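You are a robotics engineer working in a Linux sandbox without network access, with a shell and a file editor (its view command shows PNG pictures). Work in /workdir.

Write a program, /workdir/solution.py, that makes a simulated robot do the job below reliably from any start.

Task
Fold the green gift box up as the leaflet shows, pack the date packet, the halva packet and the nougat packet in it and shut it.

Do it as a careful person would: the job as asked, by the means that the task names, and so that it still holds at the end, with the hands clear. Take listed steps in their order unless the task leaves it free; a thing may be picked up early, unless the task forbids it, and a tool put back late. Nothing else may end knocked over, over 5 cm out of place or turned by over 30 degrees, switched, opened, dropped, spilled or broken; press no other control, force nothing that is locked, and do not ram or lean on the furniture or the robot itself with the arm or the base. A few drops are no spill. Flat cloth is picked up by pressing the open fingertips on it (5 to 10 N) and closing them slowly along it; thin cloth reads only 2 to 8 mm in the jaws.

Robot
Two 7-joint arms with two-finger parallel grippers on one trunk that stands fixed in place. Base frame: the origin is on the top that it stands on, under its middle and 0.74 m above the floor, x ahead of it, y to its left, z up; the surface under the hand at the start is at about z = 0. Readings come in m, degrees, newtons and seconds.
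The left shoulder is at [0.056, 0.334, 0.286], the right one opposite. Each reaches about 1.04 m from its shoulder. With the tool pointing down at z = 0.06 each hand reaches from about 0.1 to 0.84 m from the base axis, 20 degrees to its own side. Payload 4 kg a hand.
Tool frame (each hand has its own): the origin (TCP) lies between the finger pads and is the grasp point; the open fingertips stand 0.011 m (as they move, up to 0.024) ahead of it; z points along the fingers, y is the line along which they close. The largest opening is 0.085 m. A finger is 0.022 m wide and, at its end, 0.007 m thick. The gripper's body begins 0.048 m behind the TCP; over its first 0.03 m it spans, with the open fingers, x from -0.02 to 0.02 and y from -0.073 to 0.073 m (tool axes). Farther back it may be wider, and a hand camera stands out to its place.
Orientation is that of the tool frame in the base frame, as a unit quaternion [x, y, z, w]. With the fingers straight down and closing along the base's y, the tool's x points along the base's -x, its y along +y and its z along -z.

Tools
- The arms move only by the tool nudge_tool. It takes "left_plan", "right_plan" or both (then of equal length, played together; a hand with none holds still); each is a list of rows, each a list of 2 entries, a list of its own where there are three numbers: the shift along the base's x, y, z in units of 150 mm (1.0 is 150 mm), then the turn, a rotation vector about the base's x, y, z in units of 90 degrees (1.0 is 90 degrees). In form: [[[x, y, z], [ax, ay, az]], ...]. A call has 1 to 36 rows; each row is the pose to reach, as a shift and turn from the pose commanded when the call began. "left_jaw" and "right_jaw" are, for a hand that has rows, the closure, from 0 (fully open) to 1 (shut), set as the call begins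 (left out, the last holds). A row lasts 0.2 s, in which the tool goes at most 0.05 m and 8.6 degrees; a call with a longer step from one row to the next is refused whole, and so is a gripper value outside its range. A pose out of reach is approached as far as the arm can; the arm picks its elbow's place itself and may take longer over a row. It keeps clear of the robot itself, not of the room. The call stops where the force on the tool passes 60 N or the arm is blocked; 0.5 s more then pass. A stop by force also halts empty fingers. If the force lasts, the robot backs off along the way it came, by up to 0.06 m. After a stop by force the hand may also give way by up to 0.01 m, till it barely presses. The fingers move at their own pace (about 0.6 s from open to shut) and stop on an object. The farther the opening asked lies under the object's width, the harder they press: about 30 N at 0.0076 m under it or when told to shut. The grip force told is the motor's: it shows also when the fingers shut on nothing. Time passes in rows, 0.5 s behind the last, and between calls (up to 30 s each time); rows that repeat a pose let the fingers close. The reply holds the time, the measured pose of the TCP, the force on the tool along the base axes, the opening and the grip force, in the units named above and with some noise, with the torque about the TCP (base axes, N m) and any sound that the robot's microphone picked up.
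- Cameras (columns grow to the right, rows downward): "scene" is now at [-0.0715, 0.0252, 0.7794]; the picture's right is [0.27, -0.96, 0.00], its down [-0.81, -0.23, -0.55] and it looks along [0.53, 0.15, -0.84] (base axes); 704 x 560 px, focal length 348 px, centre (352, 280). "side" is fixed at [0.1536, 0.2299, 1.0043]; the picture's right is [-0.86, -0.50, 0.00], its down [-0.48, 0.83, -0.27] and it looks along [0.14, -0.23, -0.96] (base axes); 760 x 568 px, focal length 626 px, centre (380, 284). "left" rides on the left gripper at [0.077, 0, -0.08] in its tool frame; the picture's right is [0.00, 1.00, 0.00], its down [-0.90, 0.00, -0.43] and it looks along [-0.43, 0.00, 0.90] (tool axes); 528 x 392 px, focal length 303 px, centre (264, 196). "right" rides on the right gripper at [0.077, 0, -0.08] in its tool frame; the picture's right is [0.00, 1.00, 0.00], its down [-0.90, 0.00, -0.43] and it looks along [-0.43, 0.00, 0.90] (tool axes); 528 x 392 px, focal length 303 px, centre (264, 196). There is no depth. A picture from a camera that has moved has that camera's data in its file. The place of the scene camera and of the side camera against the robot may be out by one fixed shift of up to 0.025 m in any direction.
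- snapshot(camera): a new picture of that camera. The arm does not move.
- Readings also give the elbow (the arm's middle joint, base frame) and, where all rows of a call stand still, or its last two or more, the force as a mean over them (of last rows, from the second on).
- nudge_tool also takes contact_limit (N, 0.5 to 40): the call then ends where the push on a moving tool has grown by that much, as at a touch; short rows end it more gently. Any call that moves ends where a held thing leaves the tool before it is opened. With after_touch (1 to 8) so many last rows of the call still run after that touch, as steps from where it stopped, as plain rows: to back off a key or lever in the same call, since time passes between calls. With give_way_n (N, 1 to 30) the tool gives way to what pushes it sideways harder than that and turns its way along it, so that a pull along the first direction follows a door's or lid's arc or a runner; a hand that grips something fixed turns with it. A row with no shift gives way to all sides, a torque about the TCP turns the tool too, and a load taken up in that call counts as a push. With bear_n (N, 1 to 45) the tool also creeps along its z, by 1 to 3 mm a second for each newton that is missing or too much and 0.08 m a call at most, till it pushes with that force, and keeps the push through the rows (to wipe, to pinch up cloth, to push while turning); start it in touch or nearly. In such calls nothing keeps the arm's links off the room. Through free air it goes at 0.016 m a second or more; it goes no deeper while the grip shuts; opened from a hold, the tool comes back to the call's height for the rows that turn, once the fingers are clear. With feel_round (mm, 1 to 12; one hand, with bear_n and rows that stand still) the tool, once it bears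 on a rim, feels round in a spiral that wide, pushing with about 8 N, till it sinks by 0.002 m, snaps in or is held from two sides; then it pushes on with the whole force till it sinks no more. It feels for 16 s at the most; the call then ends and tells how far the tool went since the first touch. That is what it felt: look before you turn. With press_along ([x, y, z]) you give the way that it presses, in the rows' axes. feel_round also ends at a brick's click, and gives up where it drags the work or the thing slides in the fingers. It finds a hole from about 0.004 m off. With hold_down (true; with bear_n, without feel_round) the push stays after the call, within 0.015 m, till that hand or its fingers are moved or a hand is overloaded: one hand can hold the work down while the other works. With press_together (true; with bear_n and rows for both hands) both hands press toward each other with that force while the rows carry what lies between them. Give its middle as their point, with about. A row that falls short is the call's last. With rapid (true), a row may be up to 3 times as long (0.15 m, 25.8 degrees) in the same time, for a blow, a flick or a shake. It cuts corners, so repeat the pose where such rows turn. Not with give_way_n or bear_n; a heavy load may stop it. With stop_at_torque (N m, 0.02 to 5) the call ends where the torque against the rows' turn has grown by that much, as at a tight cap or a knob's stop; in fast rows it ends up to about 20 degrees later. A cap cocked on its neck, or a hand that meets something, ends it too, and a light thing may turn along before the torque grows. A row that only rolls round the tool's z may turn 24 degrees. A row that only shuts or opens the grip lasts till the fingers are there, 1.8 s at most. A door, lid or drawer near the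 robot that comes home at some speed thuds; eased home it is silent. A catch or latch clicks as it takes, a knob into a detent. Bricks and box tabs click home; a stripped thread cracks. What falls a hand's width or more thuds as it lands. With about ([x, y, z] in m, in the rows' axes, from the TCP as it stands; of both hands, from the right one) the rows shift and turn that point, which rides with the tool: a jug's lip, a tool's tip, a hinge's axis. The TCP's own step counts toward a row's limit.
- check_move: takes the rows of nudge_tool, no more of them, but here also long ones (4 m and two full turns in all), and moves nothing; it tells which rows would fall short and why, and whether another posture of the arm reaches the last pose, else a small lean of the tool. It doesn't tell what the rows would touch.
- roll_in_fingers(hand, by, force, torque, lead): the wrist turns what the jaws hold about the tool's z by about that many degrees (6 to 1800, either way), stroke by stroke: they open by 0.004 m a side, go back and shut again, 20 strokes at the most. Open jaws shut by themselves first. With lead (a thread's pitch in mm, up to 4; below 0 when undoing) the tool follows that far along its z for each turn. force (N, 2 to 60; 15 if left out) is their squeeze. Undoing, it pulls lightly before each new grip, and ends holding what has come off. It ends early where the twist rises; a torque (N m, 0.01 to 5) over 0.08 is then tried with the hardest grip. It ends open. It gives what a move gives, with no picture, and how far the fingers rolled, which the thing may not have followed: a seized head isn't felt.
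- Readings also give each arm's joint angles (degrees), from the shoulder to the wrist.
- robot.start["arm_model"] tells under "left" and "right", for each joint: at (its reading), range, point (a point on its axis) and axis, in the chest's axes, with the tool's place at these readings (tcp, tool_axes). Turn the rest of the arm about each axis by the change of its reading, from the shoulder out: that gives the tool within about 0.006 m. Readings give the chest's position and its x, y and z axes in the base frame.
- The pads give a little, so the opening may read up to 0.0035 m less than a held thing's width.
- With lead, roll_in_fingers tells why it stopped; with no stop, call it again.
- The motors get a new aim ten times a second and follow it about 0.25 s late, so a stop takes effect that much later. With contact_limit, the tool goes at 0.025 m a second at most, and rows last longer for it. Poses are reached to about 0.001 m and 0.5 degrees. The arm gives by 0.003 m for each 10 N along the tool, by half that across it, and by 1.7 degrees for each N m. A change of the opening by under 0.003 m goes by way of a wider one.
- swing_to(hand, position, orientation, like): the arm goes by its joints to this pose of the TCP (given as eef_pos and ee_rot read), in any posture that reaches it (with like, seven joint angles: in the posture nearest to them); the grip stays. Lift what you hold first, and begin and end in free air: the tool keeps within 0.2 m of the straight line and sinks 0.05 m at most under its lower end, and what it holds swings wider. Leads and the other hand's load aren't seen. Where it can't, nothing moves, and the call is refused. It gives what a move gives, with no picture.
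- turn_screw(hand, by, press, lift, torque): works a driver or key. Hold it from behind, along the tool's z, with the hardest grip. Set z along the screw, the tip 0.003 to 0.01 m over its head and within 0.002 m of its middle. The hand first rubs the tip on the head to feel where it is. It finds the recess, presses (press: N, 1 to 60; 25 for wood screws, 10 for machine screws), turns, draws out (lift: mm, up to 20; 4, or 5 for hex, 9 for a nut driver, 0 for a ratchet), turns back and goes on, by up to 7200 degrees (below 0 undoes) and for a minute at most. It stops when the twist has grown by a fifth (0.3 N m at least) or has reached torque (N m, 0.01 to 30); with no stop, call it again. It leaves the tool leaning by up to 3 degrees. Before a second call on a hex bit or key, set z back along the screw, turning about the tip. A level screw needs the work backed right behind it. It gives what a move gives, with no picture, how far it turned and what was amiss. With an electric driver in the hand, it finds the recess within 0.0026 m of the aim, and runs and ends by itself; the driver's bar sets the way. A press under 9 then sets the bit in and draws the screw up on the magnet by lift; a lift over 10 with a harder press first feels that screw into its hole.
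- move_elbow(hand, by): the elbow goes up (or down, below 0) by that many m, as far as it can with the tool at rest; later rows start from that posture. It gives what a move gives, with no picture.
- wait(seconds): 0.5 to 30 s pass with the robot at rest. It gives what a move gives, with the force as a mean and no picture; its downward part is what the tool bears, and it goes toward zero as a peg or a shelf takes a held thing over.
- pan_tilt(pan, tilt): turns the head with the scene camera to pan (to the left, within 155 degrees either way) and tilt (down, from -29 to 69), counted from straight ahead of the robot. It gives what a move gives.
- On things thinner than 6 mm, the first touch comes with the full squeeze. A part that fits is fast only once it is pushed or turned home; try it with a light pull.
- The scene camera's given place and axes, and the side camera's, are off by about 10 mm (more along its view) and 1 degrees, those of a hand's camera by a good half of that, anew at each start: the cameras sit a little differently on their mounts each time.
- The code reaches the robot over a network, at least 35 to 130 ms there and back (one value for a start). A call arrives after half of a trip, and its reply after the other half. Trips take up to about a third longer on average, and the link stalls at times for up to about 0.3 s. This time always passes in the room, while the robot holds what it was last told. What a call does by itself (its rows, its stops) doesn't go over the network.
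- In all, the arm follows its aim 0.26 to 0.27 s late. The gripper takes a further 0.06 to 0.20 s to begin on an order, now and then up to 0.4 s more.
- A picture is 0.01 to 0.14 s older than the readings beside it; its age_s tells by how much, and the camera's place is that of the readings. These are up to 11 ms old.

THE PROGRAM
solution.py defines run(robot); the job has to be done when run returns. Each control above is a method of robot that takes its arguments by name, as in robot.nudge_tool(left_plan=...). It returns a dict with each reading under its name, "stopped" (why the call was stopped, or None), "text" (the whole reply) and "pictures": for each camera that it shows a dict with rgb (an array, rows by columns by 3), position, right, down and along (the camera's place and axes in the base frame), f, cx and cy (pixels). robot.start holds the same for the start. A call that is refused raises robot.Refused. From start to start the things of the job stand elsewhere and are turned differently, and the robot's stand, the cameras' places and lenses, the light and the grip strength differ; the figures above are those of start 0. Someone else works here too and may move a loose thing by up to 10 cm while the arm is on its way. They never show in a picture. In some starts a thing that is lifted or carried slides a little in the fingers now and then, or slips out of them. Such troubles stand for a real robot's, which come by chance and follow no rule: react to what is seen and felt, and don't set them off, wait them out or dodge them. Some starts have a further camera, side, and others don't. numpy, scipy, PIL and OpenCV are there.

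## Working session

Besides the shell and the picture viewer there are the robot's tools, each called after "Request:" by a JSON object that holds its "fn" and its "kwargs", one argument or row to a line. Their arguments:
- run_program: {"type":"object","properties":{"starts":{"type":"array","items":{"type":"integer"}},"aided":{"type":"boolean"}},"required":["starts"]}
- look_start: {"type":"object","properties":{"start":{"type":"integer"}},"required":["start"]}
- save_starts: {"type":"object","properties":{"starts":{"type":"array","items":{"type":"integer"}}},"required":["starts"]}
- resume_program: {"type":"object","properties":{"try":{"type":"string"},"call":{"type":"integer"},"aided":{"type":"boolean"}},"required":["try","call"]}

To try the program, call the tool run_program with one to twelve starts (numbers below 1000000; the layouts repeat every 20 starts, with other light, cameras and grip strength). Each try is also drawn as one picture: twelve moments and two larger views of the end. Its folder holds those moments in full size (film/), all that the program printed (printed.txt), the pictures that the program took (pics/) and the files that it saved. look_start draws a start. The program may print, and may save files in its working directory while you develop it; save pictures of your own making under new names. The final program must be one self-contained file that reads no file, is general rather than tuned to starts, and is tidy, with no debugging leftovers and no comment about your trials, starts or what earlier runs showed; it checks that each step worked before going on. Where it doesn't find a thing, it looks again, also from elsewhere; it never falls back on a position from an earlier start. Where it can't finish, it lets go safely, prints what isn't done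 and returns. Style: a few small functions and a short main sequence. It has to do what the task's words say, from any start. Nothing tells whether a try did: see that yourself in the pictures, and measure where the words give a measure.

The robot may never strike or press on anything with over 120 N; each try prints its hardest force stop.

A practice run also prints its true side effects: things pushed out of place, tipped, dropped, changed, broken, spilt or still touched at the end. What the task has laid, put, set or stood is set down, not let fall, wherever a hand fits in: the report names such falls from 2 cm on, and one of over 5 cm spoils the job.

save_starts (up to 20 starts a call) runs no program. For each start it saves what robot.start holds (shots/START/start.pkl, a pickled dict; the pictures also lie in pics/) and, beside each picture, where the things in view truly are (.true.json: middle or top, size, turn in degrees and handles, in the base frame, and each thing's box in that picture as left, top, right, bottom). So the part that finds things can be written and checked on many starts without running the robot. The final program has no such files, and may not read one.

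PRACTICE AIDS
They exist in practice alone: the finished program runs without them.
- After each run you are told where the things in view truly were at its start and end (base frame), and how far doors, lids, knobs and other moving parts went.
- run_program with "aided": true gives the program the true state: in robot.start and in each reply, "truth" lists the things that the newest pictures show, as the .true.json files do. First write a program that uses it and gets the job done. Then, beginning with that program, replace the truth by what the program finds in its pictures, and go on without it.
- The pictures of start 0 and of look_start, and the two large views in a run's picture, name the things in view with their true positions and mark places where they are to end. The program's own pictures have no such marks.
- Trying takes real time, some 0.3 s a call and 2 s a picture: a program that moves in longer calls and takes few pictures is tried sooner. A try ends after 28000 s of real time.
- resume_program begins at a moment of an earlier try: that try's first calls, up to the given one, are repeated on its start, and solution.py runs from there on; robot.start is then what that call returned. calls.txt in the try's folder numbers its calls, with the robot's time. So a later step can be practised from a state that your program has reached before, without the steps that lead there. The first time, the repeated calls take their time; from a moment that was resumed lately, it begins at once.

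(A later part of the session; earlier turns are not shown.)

```bash
cd /workdir; ls; ls src dev; cat src/a_geometry.py src/b_vision.py
```

```text
__pycache__
dev
pics
runs
shots
solution.py
src
start0
v
dev:
dry.py
e1.py
e10.py
e11.py
e12.py
e13.py
e14.py
e15.py
e16.py
e17.py
e18.py
e19.py
e2.py
e20.py
e21.py
e22.py
e3.py
e4.py
e5.py
e6.py
e7.py
e8.py
e9.py
ear_plan.py
geo.py
lay.py
lib0.py
lib1.py
lib2.py
lib3.py
lib4.py
lib5.py
lib6.py
mk.sh
ortho.py
parts.py
reach.py
tail.py

src:
a_geometry.py
b_vision.py
t_fit.py
"""Fold the green gift box, pack the three packets in it and shut it.

Lengths are in mm, angles in degrees and poses are 4 x 4 matrices. The box frame has its origin under
the middle of the box's floor, x toward the lid, y to the left and z up.
"""
import itertools
import re
from typing import NamedTuple

import cv2
import numpy as np
from scipy import ndimage
from scipy.optimize import least_squares
from scipy.spatial.transform import Rotation


class Trouble(Exception):
    """A step did not work."""


# ---------------------------------------------------------------- geometry

def sin(angle):
    return np.sin(np.radians(angle))


def cos(angle):
    return np.cos(np.radians(angle))


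def shift(x=0, y=0, z=0):
    pose = np.eye(4)
    pose[:3, 3] = x, y, z
    return pose


def spin(x=0, y=0, z=0):
    pose = np.eye(4)
    pose[:3, :3] = Rotation.from_rotvec(np.radians([x, y, z])).as_matrix()
    return pose


def frame(x, y, yaw):
    return shift(x, y) @ spin(z=yaw)


def place_of(pose):
    return np.array([pose[0, 3], pose[1, 3], np.degrees(np.arctan2(pose[1, 0], pose[0, 0]))])


def apply(pose, points):
    return np.asarray(points, float) @ pose[:3, :3].T + pose[:3, 3]


def difference(start, end):
    """The shift and the rotation vector that take one pose to another."""
    return end[:3, 3] - start[:3, 3], np.degrees(Rotation.from_matrix(end[:3, :3] @ start[:3, :3].T).as_rotvec())


def between(start, end, part):
    way, turn = difference(start, end)
    return shift(*(start[:3, 3] + part * way)) @ spin(*(part * turn)) @ shift(*-start[:3, 3]) @ start


MIRROR = np.diag([1.0, -1.0, 1.0, 1.0])
SIGN = {'left': 1, 'right': -1}
OTHER = {'left': 'right', 'right': 'left'}


# ---------------------------------------------------------------- the things

def symmetric(half):
    return half + [(x, -y) for x, y in reversed(half)]


def box_panels():
    """Each panel of the blank: its parent, a point on its crease, the crease's axis and its outline."""
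    panels = {
        'floor': (None, (0, 0), (0, 0), symmetric([(-59, 98), (59, 98)])),
        'front': ('floor', (-59, 0), (0, 1), symmetric([(-116.5, 95), (-59, 95)])),
        'back': ('floor', (59, 0), (0, -1), symmetric([(59, 95), (117, 95)])),
        'lid': ('back', (117, 0), (0, -1), symmetric([(117, 87), (231.5, 87)])),
        'flap': ('lid', (231.5, 0), (0, -1), symmetric([(231.5, 82), (262, 82), (276.6, 76), (282.5, 62)]))}
    ear = [(114.5, 95), (112, 125), (98, 149), (66, 149), (62, 145), (62, 95)]
    for side, sign in SIGN.items():
        for name, parent, crease, outline in (
                ('front ear', 'front', 95, [(-x, y) for x, y in ear]),
                ('back ear', 'back', 95, ear),
                ('outer', 'floor', 98, [(-60, 98), (-60, 156), (60, 156), (60, 98)]),
                ('top', f'{side} outer', 156, [(-56, 156), (-56, 163), (56, 163), (56, 156)]),
                ('inner', f'{side} top', 163, [(-56, 163), (-53, 218.5), (53, 218.5), (56, 163)]),
                ('wing', 'lid', 87, [(120, 87), (123, 100), (135, 115), (167, 135), (207, 135), (223, 87)])):
            panels[f'{side} {name}'] = (parent, (0, sign * crease), (sign, 0), [(x, sign * y) for x, y in outline])
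    return panels


PANELS = box_panels()


def panel_poses(folds):
    """Each panel's pose in the box frame, with the creases at the angles in folds."""
    poses = {None: np.eye(4)}
    for name, (parent, point, axis, _) in PANELS.items():
        turn = spin(*np.multiply(axis, folds.get(name, 0)))
        poses[name] = poses[parent] @ shift(*point, 1.5) @ turn @ shift(-point[0], -point[1], -1.5)
    del poses[None]
    return poses


def along_outline(corners, spacing):
    """Points along a polygon's sides, clear of its corners, and the direction of the side at each."""
    points, directions = [], []
    for a, b in zip(corners, np.roll(corners, -1, axis=0)):
        count = max(1, int(np.linalg.norm(b - a) / spacing))
        points += [a + (b - a) * (k + 0.5) / count for k in range(count)]
        directions += [(b - a) / np.linalg.norm(b - a)] * count
    return np.array(points), np.array(directions)


# ---------------------------------------------------------------- seeing

CELL = 4
TABLE = np.stack(np.meshgrid(np.arange(-80, 800, CELL), np.arange(-520, 800, CELL), indexing='ij'), -1)


class View:
    """A picture and where it was taken from."""

    def __init__(self, picture, camera, mount):
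        self.camera = camera
        self.rgb = cv2.GaussianBlur(picture['rgb'].astype(np.float32), (0, 0), 0.6)
        self.focus, self.centre = picture['f'], np.array([picture['cx'], picture['cy']]) - 0.5
        self.nominal = np.eye(4)
        self.nominal[:3] = np.c_[picture['right'], picture['down'], picture['along'], np.multiply(picture['position'], 1000)]
        self.remount(mount)

    def remount(self, mount):
        self.pose = self.nominal @ shift(*mount[:3]) @ spin(*mount[3:])

    def project(self, points):
        local = apply(np.linalg.inv(self.pose), points)
        return self.centre + self.focus * local[..., :2] / np.maximum(local[..., 2:], 1)

    def sample(self, pixels):
        return cv2.remap(self.rgb, pixels.astype(np.float32), None, cv2.INTER_LINEAR)

    def from_above(self, grid, height):
        return self.sample(self.project(np.dstack([grid, np.full(grid.shape[:2], height)])))


def greenness(rgb):
    """1 for the box's green, -1 for anything else and 0 where it is too dark to tell."""
    red, green, blue = np.moveaxis(rgb, -1, 0)
    is_green = (green - red > 0.1 * (green + red) + 3) & (green > 1.08 * blue)
    return np.where(is_green, 1, np.where(green > 55, -1, 0)).astype(np.float32)


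def faces_seen(view, box, folds):
    """The corners, in the box frame, of that face of each panel which is turned to the camera."""
    eye = apply(np.linalg.inv(box), view.pose[:3, 3])
    faces = {}
    for name, pose in panel_poses(folds).items():
        height = 3 * (apply(np.linalg.inv(pose), eye)[2] > 0)
        faces[name] = apply(pose, [(x, y, height) for x, y in PANELS[name][3]])
    return faces


def silhouette(view, box, folds):
    mask = np.zeros(view.rgb.shape[:2], np.uint8)
    for corners in faces_seen(view, box, folds).values():
        cv2.fillPoly(mask, [np.round(view.project(apply(box, corners)) * 16).astype(np.int32)], 1, shift=4)
    return mask


def search_box(view, box, folds, turns):
    """The pose, among the given turns and all shifts, at which the box covers the picture's green best."""
    pixels = view.project(np.dstack([TABLE, np.full(TABLE.shape[:2], 3)])).astype(np.float32)
    green = greenness(view.sample(pixels))
    around = np.stack(np.meshgrid(*[np.arange(-320, 321, CELL)] * 2, indexing='ij'), -1)
    middle = (len(around) // 2,) * 2
    best = -np.inf
    for turn in turns:
        turned = box @ spin(z=turn)
        shape = np.zeros(around.shape[:2], np.uint8)
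        for corners in faces_seen(view, turned, folds).values():
            eye, corners = view.pose[:3, 3], apply(turned, corners)
            shadow = eye + (corners - eye) * (eye[2] - 3) / (eye[2] - corners[:, 2:]) - box[:3, 3]
            cv2.fillPoly(shape, [np.round(shadow[:, 1::-1] / CELL + middle).astype(np.int32)], 1)
        pattern = 2.0 * shape - cv2.dilate(shape, np.ones((11, 11)))
        score = cv2.filter2D(green, -1, pattern, borderType=cv2.BORDER_CONSTANT)
        if score.max() > best:
            best = score.max()
            found = frame(*TABLE[np.unravel_index(score.argmax(), score.shape)], place_of(turned)[2])
    return found


def box_edges(view, box, folds, reach):
    """Points on the box's firm outline, the pixels at which the picture shows them, and the outline's normals."""
    loose = ('ear', 'lid', 'wing', 'flap') if 'back' in folds else ('front ear',) if folds else ()
    sides = [along_outline(corners, 4) for name, corners in faces_seen(view, box, folds).items() if not name.endswith(loose)]
    points, directions = (np.vstack(part) for part in zip(*sides))
    pixels = view.project(apply(box, points))
    normals = (view.project(apply(box, points + directions)) - pixels) @ [[0, 1], [-1, 0]]
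    normals /= np.linalg.norm(normals, axis=1, keepdims=True)
    steps = np.arange(-reach, reach + 0.1, 0.5)
    lines = (pixels[:, None] + normals[:, None] * steps[:, None]).astype(np.float32)
    covered = cv2.remap(silhouette(view, box, folds), lines, None, cv2.INTER_NEAREST)
    flip = covered[:, -1] == 1
    normals[flip], lines[flip], covered[flip] = -normals[flip], lines[flip, ::-1], covered[flip, ::-1]
    colours = view.sample(lines)
    good = (covered == (steps < 0))[:, abs(steps) > 1.6].all(axis=1)
    good &= (greenness(colours[:, 0]) > 0) & (greenness(colours[:, -1]) < 0)
    level = (colours[..., 1] - colours[..., 0])[good]
    level = (level - level[:, -1:]) / np.maximum(level[:, :1] - level[:, -1:], 1)
    offsets = np.clip(3 * level - 1, 0, 1).sum(axis=1) * 0.5 - reach - 0.25
    return points[good], pixels[good] + normals[good] * offsets[:, None], normals[good]


def fit_box(views, guesses, folds, mounts=()):
    """The box's pose from its outline in the views. Also corrects the mounts of the cameras that are given."""
    values = np.concatenate([place_of(guesses[-1]), *(mounts[camera] for camera in mounts)])
    doubt = np.concatenate([[1e4] * 3, *([15] * 3 + [1] * 3 if camera == 'scene' else [5] * 3 + [0.6] * 3 for camera in mounts)])

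    def misfit(values, edges):
        for camera, mount in zip(mounts, values[3:].reshape(-1, 6)):
            mounts[camera] = mount
            for view in views:
                if view.camera == camera:
                    view.remount(mount)
        gaps = [((view.project(apply(frame(*values[:3]), points)) - pixels) * normals).sum(axis=1)
                for view, (points, pixels, normals) in zip(views, edges)]
        return np.concatenate(gaps + [values / doubt])

    for reach, slack in ((9, 3), (6, 1), (4, 0.4), (4, 0.4)):
        edges = [box_edges(view, guess, folds, reach) for view, guess in zip(views, guesses)]
        values = least_squares(misfit, values, args=(edges,), loss='cauchy', f_scale=slack, x_scale='jac').x
        gaps = misfit(values, edges)
        guesses = [frame(*values[:3])] * len(views)
    if np.sum(abs(gaps) < 1) < 25:
        raise Trouble('the outline of the box is not in sight')
    return guesses[0]
```

```bash
cd /workdir/dev; for f in lib0.py lib1.py lib2.py lib3.py lib4.py lib5.py lib6.py mk.sh; do echo "#### $f"; cat $f; done
```

```text
#### lib0.py
import re, numpy as np, cv2, pickle
from scipy.spatial.transform import Rotation as Rot
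from PIL import Image
np.set_printoptions(precision=4, suppress=True, linewidth=160)
HANDS=('left','right')
DOWN=Rot.from_quat([0,1,0,0])
def rx(a): return Rot.from_euler('x',a,degrees=True)
def ry(a): return Rot.from_euler('y',a,degrees=True)
def rz(a): return Rot.from_euler('z',a,degrees=True)
class Arms:
    def __init__(s,robot):
        s.r=robot; s.last=robot.start; s.cmd={}
        for h in HANDS: s.sync(h)
    def sync(s,h): s.cmd[h]=s.pose(h)
    def pose(s,h): return np.array(s.last[h+'_eef_pos']),Rot.from_quat(s.last[h+'_ee_rot'])
    def force(s,h): return np.array(s.last[h+'_ft_force'])
    def move(s,left=None,right=None,jaw={},step=0.045,turn=8.0,check=True,**kw):
        ways={h:(w if isinstance(w,list) else [w]) for h,w in (('left',left),('right',right)) if w is not None}
        n=max(len(w) for w in ways.values())
        rows={h:[] for h in ways}; cur={h:s.cmd[h] for h in ways}
        for i in range(n):
            nxt={h:w[min(i,len(w)-1)] for h,w in ways.items()}
            k=max(max(np.linalg.norm(np.array(nxt[h][0])-cur[h][0])/step,np.degrees((nxt[h][1]*cur[h][1].inv()).magnitude())/turn) for h in ways)
            k=max(1,int(np.ceil(k)))
            for h in ways:
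                p0,r0=cur[h]; p1,r1=np.array(nxt[h][0],float),nxt[h][1]; rv=(r1*r0.inv()).as_rotvec()
                rows[h]+=[(p0+(p1-p0)*j/k,Rot.from_rotvec(rv*j/k)*r0) for j in range(1,k+1)]
                cur[h]=(p1,r1)
        N=len(next(iter(rows.values())))
        for a in range(0,N,36):
            args=dict(kw)
            for h in ways:
                p0,r0=s.cmd[h]
                args[h+'_plan']=[[((p-p0)/0.15).tolist(),((r*r0.inv()).as_rotvec()/(np.pi/2)).tolist()] for p,r in rows[h][a:a+36]]
                if h in jaw: args[h+'_jaw']=jaw[h]
            s.last=s.r.nudge_tool(**args)
            for h in ways: s.cmd[h]=rows[h][a:a+36][-1]
            if s.last['stopped']:
                why=s.last['stopped']
                for h in ways: s.sync(h)
                if 'held thing left' in why and check:
                    k=a+int(re.search(r'row (\d+)',why).group(1))-1
                    return s.move(**{h:rows[h][k:] for h in ways},**kw)
                if check: print('STOP',why[:90])
                if 'contact_limit' in kw or not check: return False
                raise Halt
            for h in ways:
                e=np.linalg.norm(s.pose(h)[0]-s.cmd[h][0])*1000
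                if check and e>4+0.9*np.linalg.norm(s.force(h)):
                    print('OFF',h,round(e),[l for l in s.last['text'].split('\n') if not l.startswith(('left_','right_','chest','head','time'))]); raise Halt
        return True
    def fresh(s,**up):
        for h,d in up.items(): s.move(**{h:(s.cmd[h][0]+[0,0,d],s.cmd[h][1])},check=False); s.sync(h)
    def snap(s,cam,name=None):
        r=s.r.snapshot(camera=cam); p=r['pictures'][cam]
        if name: pickle.dump({'pic':p,'truth':r.get('truth')},open(name+'.pkl','wb'))
        return p
class Halt(Exception): pass
#### lib1.py
class Box:
    def __init__(s,c,yaw): s.c=np.array([c[0],c[1],0.]); s.R=rz(yaw); s.yaw=yaw
    def at(s,p,R,tp=(0,0,24)):
        R=s.R*R
        return s.c+s.R.apply(np.array(p,float)/1000)-R.apply(np.array(tp,float)/1000),R
    def local(s,pose,tp=(0,0,24)):
        return s.R.inv().apply(pose[0]+pose[1].apply(np.array(tp,float)/1000)-s.c)*1000
def tool(yaw=0,lu=0,lv=0):
    "body leans lu degrees toward +u and lv toward +v"
    return Rot.from_rotvec(np.radians([-lv,lu,0]))*rz(yaw)*DOWN
def truebox(r):
    for t in r['truth']:
        if t['name']=='green gift box': return Box(t['centre'],t['yaw']+90)
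def angles(r):
    return {''.join(w[0] for w in t['name'][15:].split()):t['now'] for t in r['truth'] if 'now' in t}
PREV={}
def rep(A,tag,B=None,cam=None,hands=HANDS,tp=(0,0,24),box=True):
    r=A.r.snapshot(camera=cam) if cam else A.last
    s=' '.join('%s=%.0f'%(k,v) for k,v in sorted(angles(r).items()) if abs(v-PREV.get(k,0))>1.5); PREV.update({k:v for k,v in angles(r).items() if abs(v-PREV.get(k,0))>1.5})
    b=''.join('box %s %.0f t%.0f'%(np.round(B.R.inv().apply(t['centre']-B.c)*1000).astype(int),t['yaw']+90-B.yaw,t['tilt']) for t in r['truth'] if t['name']=='green gift box' and box)
    F=lambda h:A.last.get(h+'_mean force',A.force(h))
    fm=lambda v,n=1:','.join('%.*f'%(n,x) for x in v)
    f=lambda h:'%s(%s) F(%s)'%(h[0],fm(B.local(A.pose(h),tp)),fm(B.R.inv().apply(F(h))))
    print('%.0f'%A.last['time'],tag,'|',s,'|',b,*[f(h) for h in hands])
#### lib2.py
def sind(a): return np.sin(np.radians(a))
def cosd(a): return np.cos(np.radians(a))
def tipz(w): return np.sqrt(57.5**2-(w/2-5.5)**2)-33.1
def jaw(w): return float(np.clip(1-w/85,0,1))
def sub(B,u,v,yaw):
    c=B.c+B.R.apply([u/1000,v/1000,0]); return Box(c,B.yaw+yaw)
def two(F,a,b,w,y=0,lean=0,yaw=0):
    a=np.array(a,float); b=np.array(b,float); d=(a-b)/(w+7); m=(a+b)/2
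    T=rz(-np.degrees(np.arcsin(d[0])))*rx(np.degrees(np.arcsin(d[1])))*tool(yaw,-lean)
    return F.at([m[0],y,m[1]],T,(-11*cosd(yaw),0,tipz(w)))
def handover(F,L,w,y,yaw,n,h):
    e=-L; z=-0.5
    return [two(F,a,b,w,y,0,yaw) for a,b in [((e-5,z),(e-14,z)),((e+n,z),(e-5,z)),((e+n,h),(e-5,z)),((e+n,h),(e+n,z)),((e-3,h),(e+n+1,z)),((e-3,z),(e+n+1,z)),((e+n,z),(e+n,z))]]
def carry(F,L,a,s,n,w,y,lean,yaw):
    E=np.array([-L*cosd(a),L*sind(a)])-s*np.array([-sind(lean),cosd(lean)])+n*np.array([cosd(lean),0.5*sind(lean)])
    return two(F,E,E,w,y,lean,yaw)
def onface(a,r,off=1.5): return (-r*cosd(a)-off*sind(a),1.5+r*sind(a)-off*cosd(a))
def turn(F,p,yaw0,yaw1,lu=0,lv=0):
    return [F.at(p,tool(y,lu,lv)) for y in np.linspace(yaw0,yaw1,int(abs(yaw1-yaw0)/80)+2)]
def joints(A): print('   J',np.round(A.last['left_joint angles']).astype(int),np.round(A.last['right_joint angles']).astype(int))
SHUT=0.95
def press(A,h,F,p,T,tp=(0,0,24),n=30):
    A.move(**{h:[F.at([p[0],p[1],5],T,tp)]})
    A.move(**{h:[F.at([p[0],p[1],5],T,tp)]*6},bear_n=n,hold_down=True,press_along=[0,0,-1],check=False)
def stride(F,a,r0,r1,w,lean,yaw=0,lift=10):
    P=lambda r,o=0:np.array(onface(a,r,1.5+o))
    return [two(F,p,q,w,0,lean,yaw) for p,q in ((P(r0),P(r0,lift)),(P(r0),P(r1,lift)),(P(r0),P(r1)),(P(r0,lift),P(r1)),(P(r1,lift),P(r1)),(P(r1),P(r1)))]
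#### lib3.py
WORK={1:'left',-1:'right'}
def earpose(B,su,sv,phi,lu=0,lv=0,r=40,z=32):
    off=1.5+11*abs(cosd(phi))+7*abs(sind(phi))
    return B.at([su*(59-r*sind(phi)+off*cosd(phi)),sv*(95+r*cosd(phi)+off*sind(phi)),z],tool(0,lu,sv*lv))
def hold(A,B,s):
    h=WORK[-s]; H=tool(0,6,-s*15)
    A.move(**{h:[B.at([5,-s*45,110],H),B.at([5,-s*45,30],H)]},jaw={h:SHUT}); press(A,h,B,(5,-s*45),H)
def park(A,B,s):
    h=WORK[s]; p=B.local(A.pose(h))
    A.move(**{h:[B.at([p[0],p[1],110],B.R.inv()*A.cmd[h][1]),B.at([-20,s*200,130],tool(0))]})
def ears(A,B,s,over,wait):
    h=WORK[s]; R=lambda t:rep(A,t,B,hands=(h,))
    E=lambda su,phi,**k:earpose(B,su,s,phi,**k)
    A.move(**{h:[B.at([-95,s*135,100],tool(0)),B.at([-95,s*135,12],tool(0,-6))]},jaw={h:1})
    A.move(**{h:[E(-1,p,lu=lu,z=z) for p,lu,z in ((0,-6,14),(25,-6,18),(50,-6,24),(75,-3,30),(100,0,32),(125,0,32),(over[0],0,32))]},step=0.02); R('over'); A.last=A.r.wait(seconds=wait[0])
    A.move(**{h:[E(-1,p) for p in (120,95,70,50)]+[E(-1,50,z=90)]},step=0.03); R('free')
    T=tool(0,0,s*40)
    A.move(**{h:[B.at([20,s*185,80],T),B.at([95,s*180,55],T),B.at([95,s*142,22],T)]}); R('behind')
    A.move(**{h:[E(1,p,lu=lu,lv=lv,r=r,z=z) for p,lu,lv,r,z in ((0,0,40,46,22),(25,0,38,44,24),(50,0,30,42,27),(75,-5,20,40,30),(100,-12,12,40,32),(125,-12,8,40,32),(over[1],-12,5,40,32))]},step=0.02); R('over'); A.last=A.r.wait(seconds=wait[1])
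    A.move(**{h:[E(1,p,lu=-10,lv=lv) for p,lv in ((120,8),(95,14),(70,22))]+[B.at([20,s*140,90],tool(0,-10,s*20))]},step=0.03); R('free')
def rollpt(th,s_):
    return np.array([1+7*sind(th/2)+s_*sind(th)-1.5*cosd(th),59.5+7*cosd(th/2)+s_*cosd(th)+1.5*sind(th)])
def side(A,B,s):
    h=WORK[s]; R=lambda t:rep(A,t+' w%.1f'%(A.last[h+'_opening']*1000),B,hands=(h,))
    F=sub(B,0,s*98,-s*90); w=56; L=123; yaw=90+s*90; sg=-s
    M=lambda W,**k:A.move(**{h:W},**k)
    M([B.at([0,s*200,110],tool(45)),two(F,(-L-5,60),(-L-14,60),w,0,0,yaw),two(F,(-L-5,8),(-L-14,8),w,0,0,yaw)],jaw={h:jaw(w)})
    M(handover(F,L,w,0,yaw,5,10),step=0.008,turn=4); R('handover')
    M([carry(F,L,a,10,n,w,0,l,yaw) for a,l,n in ((8,4,5),(14,8,5),(22,12,5),(35,15,4),(50,15,3),(65,15,2))]+[two(F,onface(80,106),onface(80,106),w,0,15,yaw)],step=0.02); R('80')
    def I(p,t,y,lean,w=w,edge=1):
        T=tool(yaw-t,-lean); c=np.array([p[0]-edge*(11*cosd(t)+3.5*sind(t)),y,p[1]])
        return F.at(c,T,(0,sg*(w/2+3.5),tipz(w)))
    M([I(onface(80,106),t,31.5*cosd(t),15) for t in (30,60,90)]); R('turned')
    M([I(rollpt(th,42),90,0,15) for th in (0,25,50,75)],step=0.015); R('75')
    M([I(rollpt(th,42),90,0,15) for th in (90,105)],step=0.015); R('105')
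    for th,s_,lean in ((125,44,10),(145,46,6),(160,49,2)):
        p=rollpt(th,s_); w2=(p[0]+1.5)/cosd(lean)
        M([I(p,90,0,lean,w2,-1)]*2,jaw={h:jaw(w2)},step=0.01); R('%d'%th)
    for x,z,w2 in ((15,12,19),(10,10,15),(6,7,12),(5,4,11)):
        M([I((x,z),90,0,-6,w2,-1)]*3,jaw={h:jaw(w2)},step=0.01); R('x%d'%x); print(snd(A))
    M([F.at([5,0,12],tool(yaw-90))]*3,jaw={h:jaw(25)}); R('open')
    M([F.at([5,0,100],tool(yaw-90))]); R('up'); A.snap(h)
def snd(A): return [l for l in A.last['text'].split('\n') if l and not l.startswith(('left','right','chest','head','time','stops'))]
#### lib4.py
def crease(A,h,F,lean,goal,r=45,w=85):
    Q=lambda a:two(F,onface(a,r),onface(a,r),w,0,lean)
    A.move(**{h:[Q(a) for a in (110,130,goal)]},step=0.02); c=goal
    for i in range(5):
        x,_,z=F.local(A.pose(h),(-11,0,tipz(w))); a=np.degrees(np.arctan2(z-1.5,-x))+2
        if a>goal-1: break
        c=min(c+(goal-a)*1.4+1,195); A.move(**{h:[Q(c)]*2},step=0.01)
    rep(A,'over %.0f c%.0f'%(a,c),F,hands=(h,)); A.last=A.r.wait(seconds=10); rep(A,'held',F,hands=(h,))
    A.move(**{h:[two(F,onface(a,r),onface(a,r),w,0,l) for a,l in ((150,lean),(130,lean),(110,lean+5),(90,lean+10),(70,lean+20))]},step=0.03)
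def front(A,B):
    F=sub(B,-59,0,0); w=85; L=57.5; H=tool(180,12,0)
    A.move(left=[B.at([25,50,200],tool(90)),B.at([22,0,60],H)],right=two(F,(-L-25,60),(-L-25,60),w),jaw={'left':SHUT,'right':0})
    A.move(right=two(F,(-L-5,8),(-L-14,8),w))
    press(A,'left',B,(22,0),H)
    W=handover(F,L,w,0,0,6,7)+[carry(F,L,a,6+max(0,a-35)*.4,n,w,0,l,0) for a,l,n in((12,4,7),(18,8,7),(25,12,6),(35,15,5),(45,15,4),(55,15,3))]
    A.move(right=W+[two(F,onface(a,45),onface(a,45),w,0,20) for a in (75,92)],step=0.008,turn=4)
    crease(A,'right',F,20,149); A.move(right=two(F,(-35,90),(-35,90),w)); rep(A,'front',B,hands=())
def back(A,B):
    F=sub(B,59,0,180); w=85; L=223.5; H=tool(0)
    A.fresh(left=.03); A.move(left=[B.at([22,0,110],tool(180,12,0)),B.at([100,60,130],tool(180)),B.at([200,60,130],tool(90)),two(F,(-L-5,100),(-L-14,100),w,0,0,180)])
    A.move(right=[B.at([-28,0,100],H),B.at([-28,0,30],H)],left=two(F,(-L-5,8),(-L-14,8),w,0,0,180),jaw={'left':0,'right':SHUT})
    press(A,'right',B,(-28,0),H)
    A.move(left=handover(F,L,w,0,180,4,14),step=0.008,turn=4)
    A.move(left=[carry(F,L,a,14,n,w,0,l,180) for a,l,n in ((7,4,3),(12,8,3),(18,12,3),(25,15,3),(35,15,2),(45,15,2),(55,15,1),(68,18,1))],step=0.025)
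    E=onface(75,L-25)
    A.move(left=[two(F,E,E,0,0,20,180)],jaw={'left':SHUT})
    A.move(left=[F.at([E[0]-10,0,E[1]+3],tool(y,-20)) for y in (240,300,360)])
    Q=lambda a,r,w=85:two(F,onface(a,r),onface(a,r),w,0,25)
    A.move(left=Q(88,L-36,0)); A.move(left=[Q(88,L-36)]*3,jaw={'left':0})
    A.move(left=stride(F,88,L-36,155,w,25)+[Q(90,76)]+stride(F,90,76,45,w,25),step=0.025); rep(A,'stride',B,hands=())
    crease(A,'left',F,25,152)
    A.move(left=[F.at([-80,0,40],tool(0,-45)),F.at([-200,0,140],tool(0,-25))]); rep(A,'back',B,hands=())
    A.fresh(right=.03); A.move(right=B.at([-28,0,110],tool(0)),left=[B.at([250,200,150],tool(90)),B.at([80,230,150],tool(0))]); park(A,B,-1)
def ears(A,B,s,over=(156,160),wait=(3,3)):
    h=WORK[s]; R=lambda t:rep(A,t,B,hands=(h,))
    E=lambda su,phi,**k:earpose(B,su,s,phi,**k)
    A.move(**{h:[E(-1,-60,z=100),E(-1,-60,z=12,lu=-6)]},jaw={h:SHUT})
    A.move(**{h:[E(-1,p,lu=lu,z=z) for p,lu,z in ((-25,-8,12),(0,-8,12),(25,-8,15),(50,-6,22),(75,-3,30),(95,0,35),(115,4,30),(135,6,24),(over[0],8,18))]},step=0.02); R('over'); A.last=A.r.wait(seconds=wait[0])
    A.move(**{h:[E(-1,p,z=z,lu=lu,lv=lv) for p,z,lu,lv in ((135,16,8,3),(115,14,4,10),(95,13,0,15),(65,13,0,10))]+[E(-1,55,z=90)]},step=0.03); R('free')
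    T=tool(0,0,s*42)
    A.move(**{h:[B.at([20,s*185,80],T),B.at([112,s*175,50],T),B.at([112,s*130,20],T)]})
    A.move(**{h:[E(1,p,lu=lu,lv=lv,r=r,z=z) for p,lu,lv,r,z in ((-25,0,42,47,20),(0,0,42,46,18),(25,0,38,44,18),(50,0,30,42,23),(75,-3,18,40,30),(95,-5,8,40,35),(115,-8,3,40,30),(135,-8,0,40,24),(over[1],-8,0,40,18))]},step=0.02); R('over'); A.last=A.r.wait(seconds=wait[1])
    A.move(**{h:[E(1,p,lu=-6,lv=lv,z=z) for p,z,lv in ((135,16,0),(115,14,6),(95,13,15),(70,13,22))]+[B.at([20,s*140,90],tool(0,-10,s*20))]},step=0.03); R('free')
#### lib5.py
def seat(A,B,s):
    h=WORK[s]; T=tool(0)
    A.move(**{h:[B.at([0,s*87,90],T),B.at([0,s*87,66],T)]},jaw={h:SHUT})
    for z in (59,50):
        A.move(**{h:[B.at([0,s*87,z],T)]*3},step=0.005); rep(A,'seat',B,hands=(h,)); print(snd(A))
    A.move(**{h:B.at([0,s*87,100],T)}); rep(A,'seated',B,hands=(h,))
def pinch(A,B,s,w=6,z=25):
    h=WORK[s]; T=tool(0)
    A.move(**{h:[B.at([0,s*94.5,100],T),B.at([0,s*94.5,z],T)]},jaw={h:jaw(30)})
    A.move(**{h:[B.at([0,s*94.5,z],T)]*4},jaw={h:jaw(w)}); rep(A,'pinch w%.1f g%.1f'%(A.last[h+'_opening']*1000,A.last[h+'_gripper_force']),B,hands=(h,))
#### lib6.py
V=np.array([0,1.,0])
def lidf(e): return np.array([64,0,59.3]),np.array([cosd(e),0,sind(e)]),np.array([-sind(e),0,cosd(e)])
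def jaws(B,tip,b,n,w,cam,side=1):
    z=-b/np.linalg.norm(b); x=np.cross(n,z); x/=np.linalg.norm(x); x*=np.sign(x@cam); y=np.cross(z,x)
    return B.at(tip,Rot.from_matrix(np.c_[x,y,z]),(0,side*np.sign(y@n)*w/2,tipz(w)))
def wing(A,B,s,top=128,wait=8):
    h=WORK[s]; M=lambda W,**k:A.move(**{h:W},**k); R=lambda t:rep(A,t+' w%.1f'%(A.last[h+'_opening']*1000),B,hands=(h,))
    def P(e,th,r,w=0,out=0):
        O,d,n=lidf(e); f=cosd(th)*s*V+sind(th)*n; m=cosd(th)*n-sind(th)*s*V; b=cosd(40)*f+sind(40)*d
        return jaws(B,O+66*d+87*s*V+r*f+out*b,b,m,w,d,0)
    def S(e,th,r,w,out=0,side=1):
        O,d,n=lidf(e); b=cosd(40)*s*V+sind(40)*d
        return jaws(B,O+68*d+(87+r*cosd(th)+1.5*sind(th))*s*V+(r*sind(th)-1.5*cosd(th)-7*(0<th<85))*n+out*b,b,n,w,d,side)
    M([B.at([60,s*180,230],tool(y)) for y in (45*s,90*s)]+[P(48,0,24,60,70),P(48,0,24,60)],jaw={h:jaw(60)}); R('around')
    M([P(48,0,24)]*4,jaw={h:1}); R('pinched')
    M([P(48-10*k,top*k,24) for k in np.linspace(0,1,10)]); R('folded')
    M([P(38+8*k,top+(66-top)*k,24) for k in np.linspace(0,1,5)]); R('back')
    M([P(46,66,24)]*3,jaw={h:jaw(30)}); M([P(46,66,24,0,55),P(42,30,24,0,80)]); R('free')
    r=38; w=r+4; e1=60
    M([S(34,66,r-4,w,50),S(34,66,r-4,w)],jaw={h:jaw(w)}); R('behind')
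    M([S(46,66,r-4,w),S(54,70,r-3,w),S(e1,78,r,w),S(e1,90,r,w),S(e1,105,r,w)],step=0.02); R('105')
    for th in (120,135,150,165,178):
        w=r*sind(th)-1.5*cosd(th)+1.5-2
        M([S(e1,th,r,w)]*2,jaw={h:jaw(w)},step=0.01); R('%d'%th)
    A.last=A.r.wait(seconds=wait); R('held')
    for w in (30,62): M([S(e1,180,r,w,0,-1)]*2,jaw={h:jaw(w)},step=0.008)
    M([S(e1,180,20,w,0,-1),S(48,180,20,w,0,-1),S(48,180,20,w,90,-1)],step=0.02); R('free')
def flap1(A,B,h,v=-35,top=115,e1=22):
    def P(e,th,r,w=0):
        O,d,n=lidf(e); _,f,m=lidf(e+th); return jaws(B,O+114.5*d+r*f+v*V,f,m,w,V,0)
    def K(e,gap=0,up=0):
        O,d,n=lidf(e); _,f,m=lidf(78); return jaws(B,O+165*d-(24-up)*f-gap*m+v*V,f,m,60,V,-1)
    M=lambda W,**k:A.move(**{h:W},**k); R=lambda t:rep(A,t+' w%.1f'%(A.last[h+'_opening']*1000),B,hands=(h,))
    M([K(48,12,70),K(48,12),K(55),K(65),K(74)],jaw={h:jaw(60)}); R('around')
    for w in (40,20,0):
        O,d,n=lidf(74); _,f,m=lidf(78); M([jaws(B,O+114.5*d+26*f+1.5*(w>0)*-m+v*V,f,m,w,V,-1)]*2,jaw={h:jaw(w)},step=0.005)
    M([P(74,4,26)]*2); R('pinched')
    M([P(74+(e1-74)*k,4+(top-4)*k,26) for k in np.linspace(0,1,9)]); R('folded')
    M([P(e1+(48-e1)*k,top+(52-top)*k,26) for k in np.linspace(0,1,5)]); R('back')
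    M([P(48,52,26)]*3,jaw={h:jaw(40)}); M(P(48,52,70)); R('free')
def shut(A,B,h,g,v=-35,w=40):
    M=lambda W,**k:A.move(**{h:W},**k); R=lambda t:(rep(A,t+' w%.1f'%(A.last[h+'_opening']*1000),B,hands=(h,)),print(snd(A)) if snd(A) else 0)
    def P(e,th,r,out=0):
        O,d,n=lidf(e); _,b,N=lidf(78)
        return jaws(B,O+(114.5+r*cosd(th)+1.5*sind(th))*d+v*V+(r*sind(th)-1.5*cosd(th))*n-7*(th<85)*N+out*b,b,N,w,V)
    def C(e,psi,th=112,w=w,a=None):
        O,d,n=lidf(e); _,b,N=lidf(e-psi); r=(w*cosd(psi)-2)/sind(th); a=a or w*sind(psi)-r*cosd(th)-1.5
        return jaws(B,O+(114.5-a)*d-1.5*n+v*V,b,N,w,V,-1)
    M([P(36,52,35,65),P(36,52,35)],jaw={h:jaw(w)}); R('behind')
    M([P(48,52,35),P(60,57,35),P(72,64,35),P(78,75,37),P(78,90,37),C(78,0)],step=0.02); R('112')
    M([C(90,6),C(102,12)],step=0.02); R('102')
    p=B.local(A.pose(g)); T=B.R.inv()*A.cmd[g][1]
    A.move(**{g:[A.cmd[g]]*2},jaw={g:jaw(24)}); A.move(**{g:[B.at([p[0]-10,p[1],75],T),B.at([p[0]-10,p[1]*2.2,120],T)]}); R('let go')
    for e,psi in ((112,17),(120,21),(128,25),(140,31),(152,36),(158,38),(162,38)): M([C(e,psi)],step=0.01); R('%d'%e)
    A.snap('side')
    for w2 in (55,70): M([C(162,38,w=w2,a=34)]*2,jaw={h:jaw(w2)},step=0.005)
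    for e in (170,176,181): M([C(e,e-120,w=70,a=34)],step=0.01); R('%d'%e)
    A.last=A.r.wait(seconds=3); M([C(e,e-120,w=70,a=34) for e in (170,150,125)],step=0.01); R('off'); A.last=A.r.wait(seconds=5); rep(A,'end',B,cam='side')
def pinch(A,B,s,u=0,w=2,z=25,lean=0):
    h=WORK[s]; T=tool(0,lean)
    A.move(**{h:[B.at([u,s*94.5,100],T),B.at([u,s*94.5,z],T)]},jaw={h:jaw(30)})
    A.move(**{h:[B.at([u,s*94.5,z],T)]*4},jaw={h:jaw(w)}); rep(A,'pinch w%.1f g%.1f'%(A.last[h+'_opening']*1000,A.last[h+'_gripper_force']),B,hands=(h,))
def unpinch(A,B,s):
    h=WORK[s]; p=B.local(A.pose(h)); T=B.R.inv()*A.cmd[h][1]
    A.move(**{h:[A.cmd[h]]*2},jaw={h:jaw(26)}); A.move(**{h:[B.at([p[0],p[1],100],T),B.at([p[0],s*180,200],tool(0))]})
#### mk.sh
#!/bin/sh
cd /workdir/dev; cat lib0.py lib1.py lib2.py "$@" tail.py > ../solution.py; python3 -m py_compile ../solution.py
```

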